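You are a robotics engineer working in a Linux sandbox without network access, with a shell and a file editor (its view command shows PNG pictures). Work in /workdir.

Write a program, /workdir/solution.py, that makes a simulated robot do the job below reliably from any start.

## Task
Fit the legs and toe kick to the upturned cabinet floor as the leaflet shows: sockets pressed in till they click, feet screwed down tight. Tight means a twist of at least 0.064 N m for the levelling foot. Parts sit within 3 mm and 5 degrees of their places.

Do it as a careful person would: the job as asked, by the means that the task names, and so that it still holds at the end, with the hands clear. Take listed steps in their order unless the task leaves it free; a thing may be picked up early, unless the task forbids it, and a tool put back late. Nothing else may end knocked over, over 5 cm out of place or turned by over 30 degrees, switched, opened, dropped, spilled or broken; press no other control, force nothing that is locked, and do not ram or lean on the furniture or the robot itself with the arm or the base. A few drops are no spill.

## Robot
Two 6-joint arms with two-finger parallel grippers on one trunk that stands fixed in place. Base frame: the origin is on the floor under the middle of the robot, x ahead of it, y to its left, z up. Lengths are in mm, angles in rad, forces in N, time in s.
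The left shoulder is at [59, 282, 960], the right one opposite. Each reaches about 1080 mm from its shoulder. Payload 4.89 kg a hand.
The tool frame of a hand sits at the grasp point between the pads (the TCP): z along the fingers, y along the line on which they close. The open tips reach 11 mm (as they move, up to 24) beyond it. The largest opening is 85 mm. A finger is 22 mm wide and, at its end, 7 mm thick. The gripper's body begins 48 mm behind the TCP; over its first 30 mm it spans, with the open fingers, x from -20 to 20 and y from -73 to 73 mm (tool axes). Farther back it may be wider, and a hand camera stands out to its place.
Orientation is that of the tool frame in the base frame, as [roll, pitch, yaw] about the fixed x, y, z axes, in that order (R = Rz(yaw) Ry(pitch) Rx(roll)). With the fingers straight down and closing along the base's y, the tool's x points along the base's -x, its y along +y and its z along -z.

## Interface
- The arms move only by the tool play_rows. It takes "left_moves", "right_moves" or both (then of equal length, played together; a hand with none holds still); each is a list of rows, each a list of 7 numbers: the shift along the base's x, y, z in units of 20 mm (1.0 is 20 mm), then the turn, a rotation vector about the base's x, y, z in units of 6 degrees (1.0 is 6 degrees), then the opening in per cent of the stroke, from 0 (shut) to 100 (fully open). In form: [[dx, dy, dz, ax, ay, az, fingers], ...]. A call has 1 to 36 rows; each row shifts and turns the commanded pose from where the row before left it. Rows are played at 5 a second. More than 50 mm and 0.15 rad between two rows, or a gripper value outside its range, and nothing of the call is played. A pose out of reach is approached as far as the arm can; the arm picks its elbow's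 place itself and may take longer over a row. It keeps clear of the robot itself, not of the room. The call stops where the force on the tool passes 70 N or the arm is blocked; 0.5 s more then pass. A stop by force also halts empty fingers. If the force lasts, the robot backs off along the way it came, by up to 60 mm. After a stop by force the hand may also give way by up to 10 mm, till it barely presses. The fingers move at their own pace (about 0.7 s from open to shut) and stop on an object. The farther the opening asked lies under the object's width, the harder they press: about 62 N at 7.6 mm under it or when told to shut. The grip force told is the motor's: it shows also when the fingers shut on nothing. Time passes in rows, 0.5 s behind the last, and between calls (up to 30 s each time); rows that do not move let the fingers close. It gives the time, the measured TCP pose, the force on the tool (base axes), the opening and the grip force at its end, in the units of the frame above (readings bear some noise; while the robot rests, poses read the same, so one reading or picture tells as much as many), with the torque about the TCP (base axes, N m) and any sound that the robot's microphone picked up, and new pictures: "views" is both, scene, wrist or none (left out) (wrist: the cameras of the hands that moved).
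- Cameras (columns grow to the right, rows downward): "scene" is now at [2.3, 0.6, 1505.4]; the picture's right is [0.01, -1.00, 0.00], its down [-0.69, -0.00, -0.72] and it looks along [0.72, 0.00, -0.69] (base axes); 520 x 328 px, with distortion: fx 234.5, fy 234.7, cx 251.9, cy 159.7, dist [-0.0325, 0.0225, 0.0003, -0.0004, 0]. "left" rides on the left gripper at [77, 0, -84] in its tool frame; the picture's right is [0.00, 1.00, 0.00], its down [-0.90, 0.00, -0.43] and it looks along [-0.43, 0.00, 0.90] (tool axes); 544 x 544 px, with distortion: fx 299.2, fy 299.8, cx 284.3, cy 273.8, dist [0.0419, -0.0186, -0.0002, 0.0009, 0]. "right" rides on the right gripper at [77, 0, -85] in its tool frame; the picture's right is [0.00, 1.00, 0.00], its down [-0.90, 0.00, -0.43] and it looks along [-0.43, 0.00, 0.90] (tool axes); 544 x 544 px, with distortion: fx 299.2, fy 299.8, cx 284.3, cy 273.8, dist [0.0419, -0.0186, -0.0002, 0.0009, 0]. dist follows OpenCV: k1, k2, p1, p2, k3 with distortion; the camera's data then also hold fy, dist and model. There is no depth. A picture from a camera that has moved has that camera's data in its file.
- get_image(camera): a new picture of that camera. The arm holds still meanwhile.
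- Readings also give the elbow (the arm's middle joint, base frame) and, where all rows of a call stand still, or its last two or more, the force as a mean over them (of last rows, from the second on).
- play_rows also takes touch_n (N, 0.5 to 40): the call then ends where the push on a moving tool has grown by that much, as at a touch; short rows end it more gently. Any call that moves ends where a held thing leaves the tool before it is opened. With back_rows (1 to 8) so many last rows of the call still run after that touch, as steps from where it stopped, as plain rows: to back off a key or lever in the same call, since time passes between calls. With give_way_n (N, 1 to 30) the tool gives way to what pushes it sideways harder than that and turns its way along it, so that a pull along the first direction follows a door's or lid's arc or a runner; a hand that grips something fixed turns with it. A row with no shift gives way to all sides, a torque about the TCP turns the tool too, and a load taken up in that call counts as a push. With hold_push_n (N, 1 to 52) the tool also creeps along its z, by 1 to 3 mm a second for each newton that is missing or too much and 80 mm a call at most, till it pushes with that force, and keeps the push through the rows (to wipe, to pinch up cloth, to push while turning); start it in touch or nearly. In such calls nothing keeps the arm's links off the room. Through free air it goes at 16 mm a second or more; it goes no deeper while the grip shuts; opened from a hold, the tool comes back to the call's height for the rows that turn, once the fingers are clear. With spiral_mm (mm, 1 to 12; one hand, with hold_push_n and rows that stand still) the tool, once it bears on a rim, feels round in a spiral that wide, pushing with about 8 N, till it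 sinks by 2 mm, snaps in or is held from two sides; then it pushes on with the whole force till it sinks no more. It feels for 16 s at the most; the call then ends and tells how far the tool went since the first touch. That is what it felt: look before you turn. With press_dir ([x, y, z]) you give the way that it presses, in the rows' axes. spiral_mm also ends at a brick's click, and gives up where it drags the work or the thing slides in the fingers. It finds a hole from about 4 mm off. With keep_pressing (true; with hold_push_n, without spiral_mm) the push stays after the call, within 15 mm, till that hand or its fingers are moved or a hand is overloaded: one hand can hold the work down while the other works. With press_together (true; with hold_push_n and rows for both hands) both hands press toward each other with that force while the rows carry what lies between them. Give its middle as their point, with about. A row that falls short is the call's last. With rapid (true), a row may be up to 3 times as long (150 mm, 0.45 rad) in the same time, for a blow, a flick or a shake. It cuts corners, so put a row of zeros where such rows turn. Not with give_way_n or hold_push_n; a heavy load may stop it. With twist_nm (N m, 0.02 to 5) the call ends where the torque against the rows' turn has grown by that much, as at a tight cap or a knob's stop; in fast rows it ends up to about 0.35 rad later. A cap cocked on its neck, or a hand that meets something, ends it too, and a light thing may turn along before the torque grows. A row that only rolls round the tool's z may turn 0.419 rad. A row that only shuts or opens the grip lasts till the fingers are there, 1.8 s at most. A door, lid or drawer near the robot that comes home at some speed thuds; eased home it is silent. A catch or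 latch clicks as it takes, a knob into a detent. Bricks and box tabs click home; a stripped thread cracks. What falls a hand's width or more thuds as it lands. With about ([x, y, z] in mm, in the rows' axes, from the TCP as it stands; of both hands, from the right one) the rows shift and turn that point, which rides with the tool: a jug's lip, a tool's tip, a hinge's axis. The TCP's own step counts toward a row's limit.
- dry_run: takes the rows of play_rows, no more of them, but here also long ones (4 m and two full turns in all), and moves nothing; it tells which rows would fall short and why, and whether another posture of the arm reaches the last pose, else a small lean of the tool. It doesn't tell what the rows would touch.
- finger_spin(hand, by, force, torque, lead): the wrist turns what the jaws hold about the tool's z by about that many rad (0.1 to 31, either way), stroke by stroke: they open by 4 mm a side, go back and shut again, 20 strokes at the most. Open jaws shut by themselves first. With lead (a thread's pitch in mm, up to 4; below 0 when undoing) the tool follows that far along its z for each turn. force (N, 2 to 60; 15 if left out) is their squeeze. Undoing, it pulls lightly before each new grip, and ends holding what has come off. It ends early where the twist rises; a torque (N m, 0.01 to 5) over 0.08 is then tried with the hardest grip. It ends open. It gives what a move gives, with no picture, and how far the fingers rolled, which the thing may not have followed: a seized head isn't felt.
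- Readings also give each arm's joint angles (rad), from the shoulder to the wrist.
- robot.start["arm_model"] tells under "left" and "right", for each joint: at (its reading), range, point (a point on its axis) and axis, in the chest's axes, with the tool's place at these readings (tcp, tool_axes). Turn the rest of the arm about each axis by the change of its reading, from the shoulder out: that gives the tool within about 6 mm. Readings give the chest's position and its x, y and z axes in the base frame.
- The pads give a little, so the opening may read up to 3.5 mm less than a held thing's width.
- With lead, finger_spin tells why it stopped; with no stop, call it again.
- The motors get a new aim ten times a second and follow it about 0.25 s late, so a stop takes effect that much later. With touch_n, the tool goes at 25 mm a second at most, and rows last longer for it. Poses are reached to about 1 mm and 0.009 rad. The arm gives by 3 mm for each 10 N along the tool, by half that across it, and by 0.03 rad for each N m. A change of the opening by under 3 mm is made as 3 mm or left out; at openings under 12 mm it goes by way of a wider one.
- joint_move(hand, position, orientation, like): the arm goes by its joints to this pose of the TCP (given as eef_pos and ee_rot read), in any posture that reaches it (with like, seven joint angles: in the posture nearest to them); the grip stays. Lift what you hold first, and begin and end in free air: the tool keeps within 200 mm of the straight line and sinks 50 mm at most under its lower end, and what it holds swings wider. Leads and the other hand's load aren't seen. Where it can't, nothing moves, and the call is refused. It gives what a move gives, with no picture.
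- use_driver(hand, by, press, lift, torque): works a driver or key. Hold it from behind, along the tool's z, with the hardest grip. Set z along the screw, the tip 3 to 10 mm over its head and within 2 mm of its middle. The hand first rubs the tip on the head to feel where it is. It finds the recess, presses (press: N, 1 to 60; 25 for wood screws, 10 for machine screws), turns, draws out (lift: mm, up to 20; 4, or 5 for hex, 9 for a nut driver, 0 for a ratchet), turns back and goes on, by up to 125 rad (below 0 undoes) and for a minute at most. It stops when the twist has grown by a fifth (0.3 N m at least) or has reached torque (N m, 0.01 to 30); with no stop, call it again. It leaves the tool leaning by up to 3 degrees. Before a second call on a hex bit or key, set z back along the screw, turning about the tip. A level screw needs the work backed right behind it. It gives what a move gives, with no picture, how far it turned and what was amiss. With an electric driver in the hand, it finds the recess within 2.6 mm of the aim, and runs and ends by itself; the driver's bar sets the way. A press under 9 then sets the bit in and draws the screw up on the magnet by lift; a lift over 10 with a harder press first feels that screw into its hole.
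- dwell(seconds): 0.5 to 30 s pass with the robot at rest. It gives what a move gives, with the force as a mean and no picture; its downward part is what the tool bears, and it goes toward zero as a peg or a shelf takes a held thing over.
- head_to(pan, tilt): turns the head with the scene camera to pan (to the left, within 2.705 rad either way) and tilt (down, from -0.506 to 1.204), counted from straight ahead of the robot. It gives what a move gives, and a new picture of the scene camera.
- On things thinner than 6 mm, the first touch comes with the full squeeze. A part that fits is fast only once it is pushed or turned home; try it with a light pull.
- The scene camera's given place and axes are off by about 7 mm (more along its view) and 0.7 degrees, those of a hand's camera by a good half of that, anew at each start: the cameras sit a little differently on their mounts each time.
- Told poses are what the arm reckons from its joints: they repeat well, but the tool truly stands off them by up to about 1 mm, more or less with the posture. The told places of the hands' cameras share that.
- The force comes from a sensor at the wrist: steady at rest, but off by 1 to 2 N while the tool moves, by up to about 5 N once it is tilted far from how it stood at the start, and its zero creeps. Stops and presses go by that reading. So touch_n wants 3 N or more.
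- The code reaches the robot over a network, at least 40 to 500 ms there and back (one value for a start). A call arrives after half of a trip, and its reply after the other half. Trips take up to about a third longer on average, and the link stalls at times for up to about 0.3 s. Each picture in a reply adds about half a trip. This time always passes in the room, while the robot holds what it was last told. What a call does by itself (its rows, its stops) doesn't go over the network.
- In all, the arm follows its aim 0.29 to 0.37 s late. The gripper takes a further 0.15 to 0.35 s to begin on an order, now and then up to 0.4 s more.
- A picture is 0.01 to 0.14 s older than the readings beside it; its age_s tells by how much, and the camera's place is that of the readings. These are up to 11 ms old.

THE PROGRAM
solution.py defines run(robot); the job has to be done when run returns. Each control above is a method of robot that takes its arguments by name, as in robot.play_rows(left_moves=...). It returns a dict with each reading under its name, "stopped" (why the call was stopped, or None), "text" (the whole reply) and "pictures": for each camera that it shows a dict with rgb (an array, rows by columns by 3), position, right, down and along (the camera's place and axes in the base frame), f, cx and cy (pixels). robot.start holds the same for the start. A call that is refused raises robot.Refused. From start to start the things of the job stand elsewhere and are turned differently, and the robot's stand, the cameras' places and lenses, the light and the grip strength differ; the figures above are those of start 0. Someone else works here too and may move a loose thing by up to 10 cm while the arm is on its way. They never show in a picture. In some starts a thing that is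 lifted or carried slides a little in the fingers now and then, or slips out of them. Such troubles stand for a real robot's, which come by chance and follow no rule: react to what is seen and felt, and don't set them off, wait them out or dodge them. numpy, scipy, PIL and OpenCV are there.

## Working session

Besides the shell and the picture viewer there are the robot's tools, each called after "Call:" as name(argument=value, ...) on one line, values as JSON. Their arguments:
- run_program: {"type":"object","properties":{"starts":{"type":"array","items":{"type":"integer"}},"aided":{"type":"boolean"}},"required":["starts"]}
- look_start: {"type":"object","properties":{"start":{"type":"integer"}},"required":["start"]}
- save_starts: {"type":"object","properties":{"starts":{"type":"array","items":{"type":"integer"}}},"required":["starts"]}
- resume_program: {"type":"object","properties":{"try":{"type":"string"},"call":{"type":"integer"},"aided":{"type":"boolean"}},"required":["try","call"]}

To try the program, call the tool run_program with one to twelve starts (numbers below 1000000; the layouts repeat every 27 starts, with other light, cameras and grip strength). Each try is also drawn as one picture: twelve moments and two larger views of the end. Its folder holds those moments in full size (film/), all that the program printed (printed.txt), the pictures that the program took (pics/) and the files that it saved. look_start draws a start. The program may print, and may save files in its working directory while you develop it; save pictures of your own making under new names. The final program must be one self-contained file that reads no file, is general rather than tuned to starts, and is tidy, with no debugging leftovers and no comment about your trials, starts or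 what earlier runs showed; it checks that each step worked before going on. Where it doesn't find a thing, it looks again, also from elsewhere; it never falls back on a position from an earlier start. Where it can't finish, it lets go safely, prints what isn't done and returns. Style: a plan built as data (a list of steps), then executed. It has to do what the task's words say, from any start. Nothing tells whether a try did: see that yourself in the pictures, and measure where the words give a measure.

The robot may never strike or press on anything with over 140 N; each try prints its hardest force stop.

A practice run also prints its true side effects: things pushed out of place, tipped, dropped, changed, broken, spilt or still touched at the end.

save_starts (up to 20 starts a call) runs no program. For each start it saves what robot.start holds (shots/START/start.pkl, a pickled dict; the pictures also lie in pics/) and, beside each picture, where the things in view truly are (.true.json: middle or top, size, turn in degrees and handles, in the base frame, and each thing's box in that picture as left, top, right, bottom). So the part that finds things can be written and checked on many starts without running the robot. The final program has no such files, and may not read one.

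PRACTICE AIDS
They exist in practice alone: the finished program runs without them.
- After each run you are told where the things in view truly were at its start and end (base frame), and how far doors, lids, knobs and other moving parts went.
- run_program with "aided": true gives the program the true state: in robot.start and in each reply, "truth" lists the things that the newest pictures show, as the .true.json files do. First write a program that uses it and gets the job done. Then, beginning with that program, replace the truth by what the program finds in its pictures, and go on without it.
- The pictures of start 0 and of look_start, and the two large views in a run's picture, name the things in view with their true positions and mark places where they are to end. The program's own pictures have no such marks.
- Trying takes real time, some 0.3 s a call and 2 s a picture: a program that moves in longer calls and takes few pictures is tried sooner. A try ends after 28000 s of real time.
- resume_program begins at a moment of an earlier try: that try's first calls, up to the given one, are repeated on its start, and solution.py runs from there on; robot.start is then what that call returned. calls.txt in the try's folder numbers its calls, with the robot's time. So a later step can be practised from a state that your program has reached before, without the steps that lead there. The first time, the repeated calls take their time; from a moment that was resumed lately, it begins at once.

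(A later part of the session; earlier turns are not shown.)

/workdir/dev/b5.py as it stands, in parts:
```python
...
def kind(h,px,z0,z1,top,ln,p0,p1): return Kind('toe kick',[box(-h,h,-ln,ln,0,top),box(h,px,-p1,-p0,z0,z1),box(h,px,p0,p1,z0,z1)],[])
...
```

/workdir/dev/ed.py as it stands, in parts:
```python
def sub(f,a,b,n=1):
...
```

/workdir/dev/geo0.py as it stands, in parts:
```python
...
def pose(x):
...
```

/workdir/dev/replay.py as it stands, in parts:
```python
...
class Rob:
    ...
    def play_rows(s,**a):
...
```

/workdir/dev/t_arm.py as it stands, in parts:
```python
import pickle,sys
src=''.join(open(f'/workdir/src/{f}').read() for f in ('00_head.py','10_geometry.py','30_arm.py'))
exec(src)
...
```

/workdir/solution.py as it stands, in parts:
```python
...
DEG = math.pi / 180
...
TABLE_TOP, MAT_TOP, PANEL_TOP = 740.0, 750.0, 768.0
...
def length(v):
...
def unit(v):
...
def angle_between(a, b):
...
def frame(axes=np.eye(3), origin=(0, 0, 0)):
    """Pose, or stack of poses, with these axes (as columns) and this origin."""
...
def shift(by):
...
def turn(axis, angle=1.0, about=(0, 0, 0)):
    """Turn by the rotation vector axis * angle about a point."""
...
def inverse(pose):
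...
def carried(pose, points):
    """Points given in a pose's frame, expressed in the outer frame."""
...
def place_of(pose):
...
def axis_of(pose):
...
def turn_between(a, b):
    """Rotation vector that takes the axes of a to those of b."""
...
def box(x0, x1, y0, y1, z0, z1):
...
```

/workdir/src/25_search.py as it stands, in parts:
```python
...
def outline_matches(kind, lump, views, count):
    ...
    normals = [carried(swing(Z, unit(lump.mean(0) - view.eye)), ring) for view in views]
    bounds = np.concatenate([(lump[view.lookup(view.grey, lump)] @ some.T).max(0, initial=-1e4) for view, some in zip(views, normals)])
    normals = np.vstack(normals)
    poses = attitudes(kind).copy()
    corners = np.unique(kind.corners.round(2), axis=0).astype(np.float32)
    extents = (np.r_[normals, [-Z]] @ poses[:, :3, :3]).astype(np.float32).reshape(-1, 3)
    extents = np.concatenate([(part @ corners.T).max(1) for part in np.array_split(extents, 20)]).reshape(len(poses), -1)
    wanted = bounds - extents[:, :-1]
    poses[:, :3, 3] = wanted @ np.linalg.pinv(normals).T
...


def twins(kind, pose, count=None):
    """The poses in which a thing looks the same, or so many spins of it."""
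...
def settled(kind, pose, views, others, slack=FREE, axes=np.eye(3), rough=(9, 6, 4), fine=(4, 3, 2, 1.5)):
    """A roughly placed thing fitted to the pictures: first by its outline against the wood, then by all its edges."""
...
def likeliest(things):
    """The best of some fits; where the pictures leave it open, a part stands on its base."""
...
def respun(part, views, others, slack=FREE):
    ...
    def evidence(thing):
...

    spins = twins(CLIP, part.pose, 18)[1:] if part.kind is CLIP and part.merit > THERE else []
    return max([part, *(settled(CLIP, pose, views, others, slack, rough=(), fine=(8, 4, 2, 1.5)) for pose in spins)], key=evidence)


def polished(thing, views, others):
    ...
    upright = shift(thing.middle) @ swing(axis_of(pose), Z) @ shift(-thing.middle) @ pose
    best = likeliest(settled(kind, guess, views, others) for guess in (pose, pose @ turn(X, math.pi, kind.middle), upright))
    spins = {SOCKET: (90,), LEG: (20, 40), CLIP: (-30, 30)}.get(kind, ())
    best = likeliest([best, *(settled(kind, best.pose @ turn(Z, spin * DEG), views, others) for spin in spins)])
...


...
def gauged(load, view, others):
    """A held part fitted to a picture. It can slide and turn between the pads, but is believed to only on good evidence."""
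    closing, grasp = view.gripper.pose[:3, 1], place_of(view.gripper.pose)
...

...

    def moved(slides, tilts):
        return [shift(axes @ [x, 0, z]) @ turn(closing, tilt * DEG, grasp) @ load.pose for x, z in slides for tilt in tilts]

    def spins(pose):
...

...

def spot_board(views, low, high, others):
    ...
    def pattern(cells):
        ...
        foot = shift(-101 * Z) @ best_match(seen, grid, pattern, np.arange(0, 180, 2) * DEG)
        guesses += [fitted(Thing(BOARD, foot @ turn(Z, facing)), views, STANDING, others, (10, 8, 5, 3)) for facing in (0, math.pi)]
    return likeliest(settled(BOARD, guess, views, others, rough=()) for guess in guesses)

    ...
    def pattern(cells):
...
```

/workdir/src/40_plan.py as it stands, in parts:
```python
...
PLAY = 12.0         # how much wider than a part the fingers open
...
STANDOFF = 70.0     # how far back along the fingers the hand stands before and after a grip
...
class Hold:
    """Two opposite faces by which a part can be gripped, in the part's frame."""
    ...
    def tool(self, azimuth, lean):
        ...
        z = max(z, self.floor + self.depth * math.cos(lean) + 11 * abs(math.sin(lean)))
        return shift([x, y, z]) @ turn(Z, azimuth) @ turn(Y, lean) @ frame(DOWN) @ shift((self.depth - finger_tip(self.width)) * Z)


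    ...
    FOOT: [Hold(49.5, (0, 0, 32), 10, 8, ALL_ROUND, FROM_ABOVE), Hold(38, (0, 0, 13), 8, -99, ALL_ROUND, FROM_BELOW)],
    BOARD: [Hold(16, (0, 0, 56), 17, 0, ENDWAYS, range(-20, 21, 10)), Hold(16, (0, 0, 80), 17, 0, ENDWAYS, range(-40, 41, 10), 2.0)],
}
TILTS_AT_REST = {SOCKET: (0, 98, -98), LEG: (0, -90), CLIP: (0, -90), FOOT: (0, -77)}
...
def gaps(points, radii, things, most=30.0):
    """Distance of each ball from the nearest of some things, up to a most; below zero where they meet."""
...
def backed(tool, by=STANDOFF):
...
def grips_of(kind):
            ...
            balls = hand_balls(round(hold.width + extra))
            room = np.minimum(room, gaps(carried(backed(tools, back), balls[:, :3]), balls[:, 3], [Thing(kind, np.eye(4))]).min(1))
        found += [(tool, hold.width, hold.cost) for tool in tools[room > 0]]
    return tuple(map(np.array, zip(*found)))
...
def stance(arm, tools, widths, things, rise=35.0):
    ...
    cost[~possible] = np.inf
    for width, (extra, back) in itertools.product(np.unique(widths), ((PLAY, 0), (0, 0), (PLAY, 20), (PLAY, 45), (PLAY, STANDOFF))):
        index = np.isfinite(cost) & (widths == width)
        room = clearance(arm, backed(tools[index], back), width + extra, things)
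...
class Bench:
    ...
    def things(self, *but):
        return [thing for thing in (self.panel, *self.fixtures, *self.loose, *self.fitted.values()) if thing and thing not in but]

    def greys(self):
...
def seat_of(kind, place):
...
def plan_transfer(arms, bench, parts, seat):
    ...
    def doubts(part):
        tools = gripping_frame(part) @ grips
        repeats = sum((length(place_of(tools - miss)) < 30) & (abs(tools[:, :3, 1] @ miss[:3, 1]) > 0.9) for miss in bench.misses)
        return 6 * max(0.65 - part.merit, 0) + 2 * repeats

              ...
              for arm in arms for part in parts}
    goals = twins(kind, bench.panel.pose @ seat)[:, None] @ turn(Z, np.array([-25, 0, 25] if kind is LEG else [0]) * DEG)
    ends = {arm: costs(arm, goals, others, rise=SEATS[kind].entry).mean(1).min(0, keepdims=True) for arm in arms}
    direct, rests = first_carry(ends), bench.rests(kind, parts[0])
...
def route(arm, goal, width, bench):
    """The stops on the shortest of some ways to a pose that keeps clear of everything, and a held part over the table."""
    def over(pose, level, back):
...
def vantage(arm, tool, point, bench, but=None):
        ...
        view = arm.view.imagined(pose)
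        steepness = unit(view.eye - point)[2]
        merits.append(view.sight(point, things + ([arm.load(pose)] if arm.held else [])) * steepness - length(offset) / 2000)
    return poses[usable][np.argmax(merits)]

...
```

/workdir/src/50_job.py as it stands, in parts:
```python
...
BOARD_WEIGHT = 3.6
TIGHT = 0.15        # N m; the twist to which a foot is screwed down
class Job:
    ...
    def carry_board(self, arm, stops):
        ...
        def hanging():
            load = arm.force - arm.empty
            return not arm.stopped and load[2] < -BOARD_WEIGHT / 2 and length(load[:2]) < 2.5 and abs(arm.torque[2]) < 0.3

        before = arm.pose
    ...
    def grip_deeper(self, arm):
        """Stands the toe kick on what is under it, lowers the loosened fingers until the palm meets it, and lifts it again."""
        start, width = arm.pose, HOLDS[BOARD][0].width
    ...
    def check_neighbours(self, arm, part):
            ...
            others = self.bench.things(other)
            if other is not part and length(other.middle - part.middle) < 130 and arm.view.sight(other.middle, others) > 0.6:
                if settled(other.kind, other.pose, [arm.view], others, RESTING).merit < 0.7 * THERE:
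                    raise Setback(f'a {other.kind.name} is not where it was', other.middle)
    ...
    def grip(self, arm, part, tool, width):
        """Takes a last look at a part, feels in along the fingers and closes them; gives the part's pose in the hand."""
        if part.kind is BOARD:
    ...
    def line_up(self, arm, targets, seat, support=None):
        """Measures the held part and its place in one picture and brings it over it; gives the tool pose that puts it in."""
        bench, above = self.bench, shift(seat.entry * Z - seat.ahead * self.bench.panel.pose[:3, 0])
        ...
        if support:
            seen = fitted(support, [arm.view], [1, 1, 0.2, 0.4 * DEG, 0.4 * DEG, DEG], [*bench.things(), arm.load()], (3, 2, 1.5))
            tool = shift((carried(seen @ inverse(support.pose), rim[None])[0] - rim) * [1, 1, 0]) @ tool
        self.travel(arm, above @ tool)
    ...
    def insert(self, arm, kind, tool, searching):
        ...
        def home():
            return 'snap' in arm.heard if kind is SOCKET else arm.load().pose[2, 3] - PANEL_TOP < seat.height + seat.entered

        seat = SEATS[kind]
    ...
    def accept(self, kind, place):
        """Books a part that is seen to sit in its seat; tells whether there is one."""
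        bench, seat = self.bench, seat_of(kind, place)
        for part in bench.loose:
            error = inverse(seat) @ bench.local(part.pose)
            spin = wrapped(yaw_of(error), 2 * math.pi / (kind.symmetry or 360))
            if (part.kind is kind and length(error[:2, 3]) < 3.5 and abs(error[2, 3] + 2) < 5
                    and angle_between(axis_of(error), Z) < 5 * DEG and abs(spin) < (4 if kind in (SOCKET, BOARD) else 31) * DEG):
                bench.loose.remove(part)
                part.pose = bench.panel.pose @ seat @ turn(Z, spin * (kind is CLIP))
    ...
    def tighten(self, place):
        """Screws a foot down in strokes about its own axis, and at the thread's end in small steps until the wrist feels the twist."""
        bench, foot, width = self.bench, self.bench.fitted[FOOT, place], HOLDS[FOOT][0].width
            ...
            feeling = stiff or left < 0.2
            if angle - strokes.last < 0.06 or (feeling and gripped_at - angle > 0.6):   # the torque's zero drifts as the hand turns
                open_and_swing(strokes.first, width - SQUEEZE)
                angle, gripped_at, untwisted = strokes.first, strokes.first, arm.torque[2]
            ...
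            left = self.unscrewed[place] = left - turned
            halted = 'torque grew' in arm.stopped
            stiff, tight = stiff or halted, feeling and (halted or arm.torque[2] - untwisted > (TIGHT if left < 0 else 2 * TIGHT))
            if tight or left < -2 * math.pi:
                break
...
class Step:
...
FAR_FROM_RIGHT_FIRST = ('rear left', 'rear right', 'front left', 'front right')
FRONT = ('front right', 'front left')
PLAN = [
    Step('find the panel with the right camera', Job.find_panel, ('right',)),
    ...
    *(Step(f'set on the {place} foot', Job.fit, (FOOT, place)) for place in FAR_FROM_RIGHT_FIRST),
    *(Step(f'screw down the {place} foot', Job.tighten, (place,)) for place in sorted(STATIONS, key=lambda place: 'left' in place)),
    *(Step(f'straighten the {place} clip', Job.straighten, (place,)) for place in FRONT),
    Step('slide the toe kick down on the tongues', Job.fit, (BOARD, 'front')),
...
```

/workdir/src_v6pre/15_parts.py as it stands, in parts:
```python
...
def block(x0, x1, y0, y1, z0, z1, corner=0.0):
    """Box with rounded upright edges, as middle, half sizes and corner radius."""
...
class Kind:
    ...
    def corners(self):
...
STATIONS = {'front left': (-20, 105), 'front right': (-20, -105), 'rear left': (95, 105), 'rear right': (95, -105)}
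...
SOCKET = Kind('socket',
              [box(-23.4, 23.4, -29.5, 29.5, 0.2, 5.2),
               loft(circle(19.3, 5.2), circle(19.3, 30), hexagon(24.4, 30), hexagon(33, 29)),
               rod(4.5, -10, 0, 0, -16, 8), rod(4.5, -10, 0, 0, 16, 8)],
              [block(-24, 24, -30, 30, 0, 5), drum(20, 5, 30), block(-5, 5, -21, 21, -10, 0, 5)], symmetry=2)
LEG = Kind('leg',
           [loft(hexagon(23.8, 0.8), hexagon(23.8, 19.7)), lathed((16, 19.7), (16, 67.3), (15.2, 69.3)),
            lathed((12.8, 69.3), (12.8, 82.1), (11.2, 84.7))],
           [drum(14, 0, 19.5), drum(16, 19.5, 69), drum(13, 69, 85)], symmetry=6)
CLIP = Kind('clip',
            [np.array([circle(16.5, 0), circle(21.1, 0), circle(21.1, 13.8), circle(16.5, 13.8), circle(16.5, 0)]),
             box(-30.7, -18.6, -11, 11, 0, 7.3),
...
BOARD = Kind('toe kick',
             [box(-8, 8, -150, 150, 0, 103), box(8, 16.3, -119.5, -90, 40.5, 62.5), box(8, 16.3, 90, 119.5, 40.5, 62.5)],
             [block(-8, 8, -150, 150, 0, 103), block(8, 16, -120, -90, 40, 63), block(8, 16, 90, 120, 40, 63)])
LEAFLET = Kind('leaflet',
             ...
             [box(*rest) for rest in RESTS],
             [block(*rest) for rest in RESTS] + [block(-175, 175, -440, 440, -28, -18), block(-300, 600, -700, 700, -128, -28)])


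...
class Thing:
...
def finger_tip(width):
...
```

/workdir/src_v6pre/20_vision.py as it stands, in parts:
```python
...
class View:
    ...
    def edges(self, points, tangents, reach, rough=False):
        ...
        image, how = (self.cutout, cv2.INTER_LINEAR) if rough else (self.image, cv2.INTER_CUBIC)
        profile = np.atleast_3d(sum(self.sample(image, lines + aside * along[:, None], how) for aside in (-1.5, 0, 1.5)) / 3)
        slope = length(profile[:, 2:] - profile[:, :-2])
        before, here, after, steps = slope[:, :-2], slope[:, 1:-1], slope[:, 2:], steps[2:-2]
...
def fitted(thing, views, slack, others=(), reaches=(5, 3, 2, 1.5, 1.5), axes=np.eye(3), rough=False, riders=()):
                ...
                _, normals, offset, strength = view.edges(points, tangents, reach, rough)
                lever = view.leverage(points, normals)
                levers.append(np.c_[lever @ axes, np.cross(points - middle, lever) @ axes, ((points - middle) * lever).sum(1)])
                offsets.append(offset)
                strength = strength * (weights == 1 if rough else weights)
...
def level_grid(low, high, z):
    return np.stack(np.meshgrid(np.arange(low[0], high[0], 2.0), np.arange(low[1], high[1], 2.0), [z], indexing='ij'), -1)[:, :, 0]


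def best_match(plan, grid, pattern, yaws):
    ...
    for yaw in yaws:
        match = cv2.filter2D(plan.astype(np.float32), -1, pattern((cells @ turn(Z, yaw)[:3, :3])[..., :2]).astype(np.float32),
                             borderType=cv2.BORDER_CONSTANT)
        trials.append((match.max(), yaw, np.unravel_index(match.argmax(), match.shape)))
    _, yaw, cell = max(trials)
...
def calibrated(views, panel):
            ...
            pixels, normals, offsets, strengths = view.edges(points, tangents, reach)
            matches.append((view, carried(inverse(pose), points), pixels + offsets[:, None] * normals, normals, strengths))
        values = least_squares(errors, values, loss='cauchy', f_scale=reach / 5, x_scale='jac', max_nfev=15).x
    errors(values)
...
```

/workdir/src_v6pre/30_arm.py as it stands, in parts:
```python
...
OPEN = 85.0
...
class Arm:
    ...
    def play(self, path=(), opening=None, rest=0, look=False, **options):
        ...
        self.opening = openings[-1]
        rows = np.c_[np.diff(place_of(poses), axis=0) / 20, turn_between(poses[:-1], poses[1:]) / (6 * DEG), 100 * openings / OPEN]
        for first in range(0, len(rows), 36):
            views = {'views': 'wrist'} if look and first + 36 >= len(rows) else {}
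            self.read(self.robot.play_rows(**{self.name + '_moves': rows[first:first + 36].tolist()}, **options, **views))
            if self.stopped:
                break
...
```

```bash
cd /workdir && python - <<'E'
exec(open('/workdir/dev/ed.py').read())
sub('15_parts.py','''             [box(-8, 8, -150, 150, 0, 103), box(8, 16.3, -119.5, -90, 40.5, 62.5), box(8, 16.3, 90, 119.5, 40.5, 62.5)],''',
'''             [box(-8, 8, -150, 150, 0, 103),
              box(8, 16.3, -119.5, -90, 40.5, 62.5), box(8, 16.3, 90, 119.5, 40.5, 62.5)],''')
sub('15_parts.py','''             [block(*rest) for rest in RESTS] + [block(-175''','''             [block(*rest) for rest in RESTS]
             + [block(-175''')
sub('20_vision.py','''        profile = np.atleast_3d(sum(self.sample(image, lines + aside * along[:, None], how) for aside in (-1.5, 0, 1.5)) / 3)
''','''        strips = [self.sample(image, lines + aside * along[:, None], how) for aside in (-1.5, 0, 1.5)]
        profile = np.atleast_3d(sum(strips) / 3)
''')
sub('20_vision.py','''                lever = view.leverage(points, normals)
                levers.append(np.c_[lever @ axes, np.cross(points - middle, lever) @ axes, ((points - middle) * lever).sum(1)])
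''','''                lever, spokes = view.leverage(points, normals), points - middle
                levers.append(np.c_[lever @ axes, np.cross(spokes, lever) @ axes, (spokes * lever).sum(1)])
''')
sub('20_vision.py','''    return np.stack(np.meshgrid(np.arange(low[0], high[0], 2.0), np.arange(low[1], high[1], 2.0), [z], indexing='ij'), -1)[:, :, 0]
''','''    ticks = np.arange(low[0], high[0], 2.0), np.arange(low[1], high[1], 2.0), [z]
    return np.stack(np.meshgrid(*ticks, indexing='ij'), -1)[:, :, 0]
''')
sub('20_vision.py','''        match = cv2.filter2D(plan.astype(np.float32), -1, pattern((cells @ turn(Z, yaw)[:3, :3])[..., :2]).astype(np.float32),
                             borderType=cv2.BORDER_CONSTANT)
''','''        kernel = pattern((cells @ turn(Z, yaw)[:3, :3])[..., :2]).astype(np.float32)
        match = cv2.filter2D(plan.astype(np.float32), -1, kernel, borderType=cv2.BORDER_CONSTANT)
''')
sub('20_vision.py','''            matches.append((view, carried(inverse(pose), points), pixels + offsets[:, None] * normals, normals, strengths))
''','''            found = pixels + offsets[:, None] * normals
            matches.append((view, carried(inverse(pose), points), found, normals, strengths))
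''')
sub('25_search.py','''.max(0, initial=-1e4) for view, some in zip(views, normals)])''','''.max(0, initial=-1e4)
                             for view, some in zip(views, normals)])''')
sub('25_search.py','''    extents = (np.r_[normals, [-Z]] @ poses[:, :3, :3]).astype(np.float32).reshape(-1, 3)
    extents = np.concatenate([(part @ corners.T).max(1) for part in np.array_split(extents, 20)]).reshape(len(poses), -1)
''','''    ways = (np.r_[normals, [-Z]] @ poses[:, :3, :3]).astype(np.float32).reshape(-1, 3)
    extents = np.concatenate([(some @ corners.T).max(1) for some in np.array_split(ways, 20)]).reshape(len(poses), -1)
''')
sub('25_search.py','''    return max([part, *(settled(CLIP, pose, views, others, slack, rough=(), fine=(8, 4, 2, 1.5)) for pose in spins)], key=evidence)
''','''    fits = [settled(CLIP, pose, views, others, slack, rough=(), fine=(8, 4, 2, 1.5)) for pose in spins]
    return max([part, *fits], key=evidence)
''')
sub('25_search.py','''    best = likeliest(settled(kind, guess, views, others) for guess in (pose, pose @ turn(X, math.pi, kind.middle), upright))
''','''    flipped = pose @ turn(X, math.pi, kind.middle)
    best = likeliest(settled(kind, guess, views, others) for guess in (pose, flipped, upright))
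''')
sub('25_search.py','''A held part fitted to a picture. It can slide and turn between the pads, but is believed to only on good evidence.''','''A held part fitted to a picture. It is believed to have slid or turned between the pads only on good evidence.''')
sub('25_search.py','''@ load.pose for x, z in slides for tilt in tilts]''','''@ load.pose
                for x, z in slides for tilt in tilts]''')
sub('25_search.py','''STANDING, others, (10, 8, 5, 3)) for facing in (0, math.pi)]''','''STANDING, others, (10, 8, 5, 3))
                    for facing in (0, math.pi)]''')
sub('30_arm.py','''        rows = np.c_[np.diff(place_of(poses), axis=0) / 20, turn_between(poses[:-1], poses[1:]) / (6 * DEG), 100 * openings / OPEN]
''','''        shifts, turns = np.diff(place_of(poses), axis=0), turn_between(poses[:-1], poses[1:])
        rows = np.c_[shifts / 20, turns / (6 * DEG), 100 * openings / OPEN]
''')
sub('30_arm.py','''            views = {'views': 'wrist'} if look and first + 36 >= len(rows) else {}
            self.read(self.robot.play_rows(**{self.name + '_moves': rows[first:first + 36].tolist()}, **options, **views))
''','''            moves = {self.name + '_moves': rows[first:first + 36].tolist()}
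            views = {'views': 'wrist'} if look and first + 36 >= len(rows) else {}
            self.read(self.robot.play_rows(**moves, **options, **views))
''')
sub('40_plan.py','''        return shift([x, y, z]) @ turn(Z, azimuth) @ turn(Y, lean) @ frame(DOWN) @ shift((self.depth - finger_tip(self.width)) * Z)
''','''        pointing = turn(Z, azimuth) @ turn(Y, lean) @ frame(DOWN)
        return shift([x, y, z]) @ pointing @ shift((self.depth - finger_tip(self.width)) * Z)
''')
sub('40_plan.py','''range(-20, 21, 10)), Hold(16, (0, 0, 80)''','''range(-20, 21, 10)),
            Hold(16, (0, 0, 80)''')
sub('40_plan.py','''            room = np.minimum(room, gaps(carried(backed(tools, back), balls[:, :3]), balls[:, 3], [Thing(kind, np.eye(4))]).min(1))
''','''            middles = carried(backed(tools, back), balls[:, :3])
            room = np.minimum(room, gaps(middles, balls[:, 3], [Thing(kind, np.eye(4))]).min(1))
''')
sub('40_plan.py','''    for width, (extra, back) in itertools.product(np.unique(widths), ((PLAY, 0), (0, 0), (PLAY, 20), (PLAY, 45), (PLAY, STANDOFF))):
''','''    stages = (PLAY, 0), (0, 0), (PLAY, 20), (PLAY, 45), (PLAY, STANDOFF)
    for width, (extra, back) in itertools.product(np.unique(widths), stages):
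''')
sub('40_plan.py','''        return [thing for thing in (self.panel, *self.fixtures, *self.loose, *self.fitted.values()) if thing and thing not in but]
''','''        things = self.panel, *self.fixtures, *self.loose, *self.fitted.values()
        return [thing for thing in things if thing and thing not in but]
''')
sub('40_plan.py','''> 0.9) for miss in bench.misses)''','''> 0.9)
                      for miss in bench.misses)''')
sub('40_plan.py','''    goals = twins(kind, bench.panel.pose @ seat)[:, None] @ turn(Z, np.array([-25, 0, 25] if kind is LEG else [0]) * DEG)
''','''    unsure_spins = np.array([-25, 0, 25] if kind is LEG else [0]) * DEG
    goals = twins(kind, bench.panel.pose @ seat)[:, None] @ turn(Z, unsure_spins)
''')
sub('40_plan.py','''The stops on the shortest of some ways to a pose that keeps clear of everything, and a held part over the table.''','''The stops on the shortest way to a pose that keeps clear of everything, and a held part over the table.''')
sub('40_plan.py','''        steepness = unit(view.eye - point)[2]
        merits.append(view.sight(point, things + ([arm.load(pose)] if arm.held else [])) * steepness - length(offset) / 2000)
''','''        sight = view.sight(point, things + ([arm.load(pose)] if arm.held else []))
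        merits.append(sight * unit(view.eye - point)[2] - length(offset) / 2000)
''')
sub('50_job.py','''            return not arm.stopped and load[2] < -BOARD_WEIGHT / 2 and length(load[:2]) < 2.5 and abs(arm.torque[2]) < 0.3
''','''            dragging = length(load[:2]) > 2.5 or abs(arm.torque[2]) > 0.3
            return load[2] < -BOARD_WEIGHT / 2 and not dragging and not arm.stopped
''')
sub('50_job.py','''Stands the toe kick on what is under it, lowers the loosened fingers until the palm meets it, and lifts it again.''','''Stands the toe kick down, lowers the loosened fingers until the palm meets it, and lifts it again.''')
sub('50_job.py','''            if other is not part and length(other.middle - part.middle) < 130 and arm.view.sight(other.middle, others) > 0.6:
''','''            near = other is not part and length(other.middle - part.middle) < 130
            if near and arm.view.sight(other.middle, others) > 0.6:
''')
sub('50_job.py','''Takes a last look at a part, feels in along the fingers and closes them; gives the part's pose in the hand.''','''Takes a last look at a part, feels in along the fingers and closes them; gives its pose in the hand.''')
sub('50_job.py','''Measures the held part and its place in one picture and brings it over it; gives the tool pose that puts it in.''','''Measures the held part and its place in one picture, and brings it over it; gives the tool's last pose.''')
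sub('50_job.py','''            seen = fitted(support, [arm.view], [1, 1, 0.2, 0.4 * DEG, 0.4 * DEG, DEG], [*bench.things(), arm.load()], (3, 2, 1.5))
''','''            slack = [1, 1, 0.2, 0.4 * DEG, 0.4 * DEG, DEG]
            seen = fitted(support, [arm.view], slack, [*bench.things(), arm.load()], (3, 2, 1.5))
''')
sub('50_job.py','''            return 'snap' in arm.heard if kind is SOCKET else arm.load().pose[2, 3] - PANEL_TOP < seat.height + seat.entered
''','''            if kind is SOCKET:
                return 'snap' in arm.heard
            return arm.load().pose[2, 3] < PANEL_TOP + seat.height + seat.entered
''')
sub('50_job.py','''            if (part.kind is kind and length(error[:2, 3]) < 3.5 and abs(error[2, 3] + 2) < 5
                    and angle_between(axis_of(error), Z) < 5 * DEG and abs(spin) < (4 if kind in (SOCKET, BOARD) else 31) * DEG):
''','''            placed = length(error[:2, 3]) < 3.5 and abs(error[2, 3] + 2) < 5
            square = angle_between(axis_of(error), Z) < 5 * DEG and abs(spin) < (4 if kind in (SOCKET, BOARD) else 31) * DEG
            if part.kind is kind and placed and square:
'''.replace('''            square = angle_between(axis_of(error), Z) < 5 * DEG and abs(spin) < (4 if kind in (SOCKET, BOARD) else 31) * DEG
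''','''            square = angle_between(axis_of(error), Z) < 5 * DEG and abs(spin) < allowed_spin
'''))
sub('50_job.py','''        bench, seat = self.bench, seat_of(kind, place)
        for part in bench.loose:''','''        bench, seat = self.bench, seat_of(kind, place)
        allowed_spin = (4 if kind in (SOCKET, BOARD) else 31) * DEG
        for part in bench.loose:''')
sub('50_job.py','''Screws a foot down in strokes about its own axis, and at the thread's end in small steps until the wrist feels the twist.''','''Screws a foot down in strokes, and at the thread's end in small steps until the wrist feels the twist.''')
sub('50_job.py','''            if angle - strokes.last < 0.06 or (feeling and gripped_at - angle > 0.6):   # the torque's zero drifts as the hand turns
''','''            drifted = feeling and gripped_at - angle > 0.6      # the torque's zero shifts as the hand turns
            if drifted or angle - strokes.last < 0.06:
''')
sub('50_job.py','''            halted = 'torque grew' in arm.stopped
            stiff, tight = stiff or halted, feeling and (halted or arm.torque[2] - untwisted > (TIGHT if left < 0 else 2 * TIGHT))
''','''            halted, twist = 'torque grew' in arm.stopped, arm.torque[2] - untwisted
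            stiff, tight = stiff or halted, feeling and (halted or twist > (TIGHT if left < 0 else 2 * TIGHT))
''')
sub('50_job.py','''    *(Step(f'screw down the {place} foot', Job.tighten, (place,)) for place in sorted(STATIONS, key=lambda place: 'left' in place)),
''','''    *(Step(f'screw down the {place} foot', Job.tighten, (place,)) for place in RIGHT_FIRST),
''')
sub('50_job.py','''FRONT = ('front right', 'front left')
''','''RIGHT_FIRST = ('front right', 'rear right', 'front left', 'rear left')
FRONT = ('front right', 'front left')
''')
E
cat src/*.py | awk 'length>120'; ./mk.sh final; python -m pyflakes solution.py 2>&1 | head; ./mk.sh; cp -r src src_v6
```

```text
1753 solution.py
python3.13: No module named pyflakes
1901 solution.py
```

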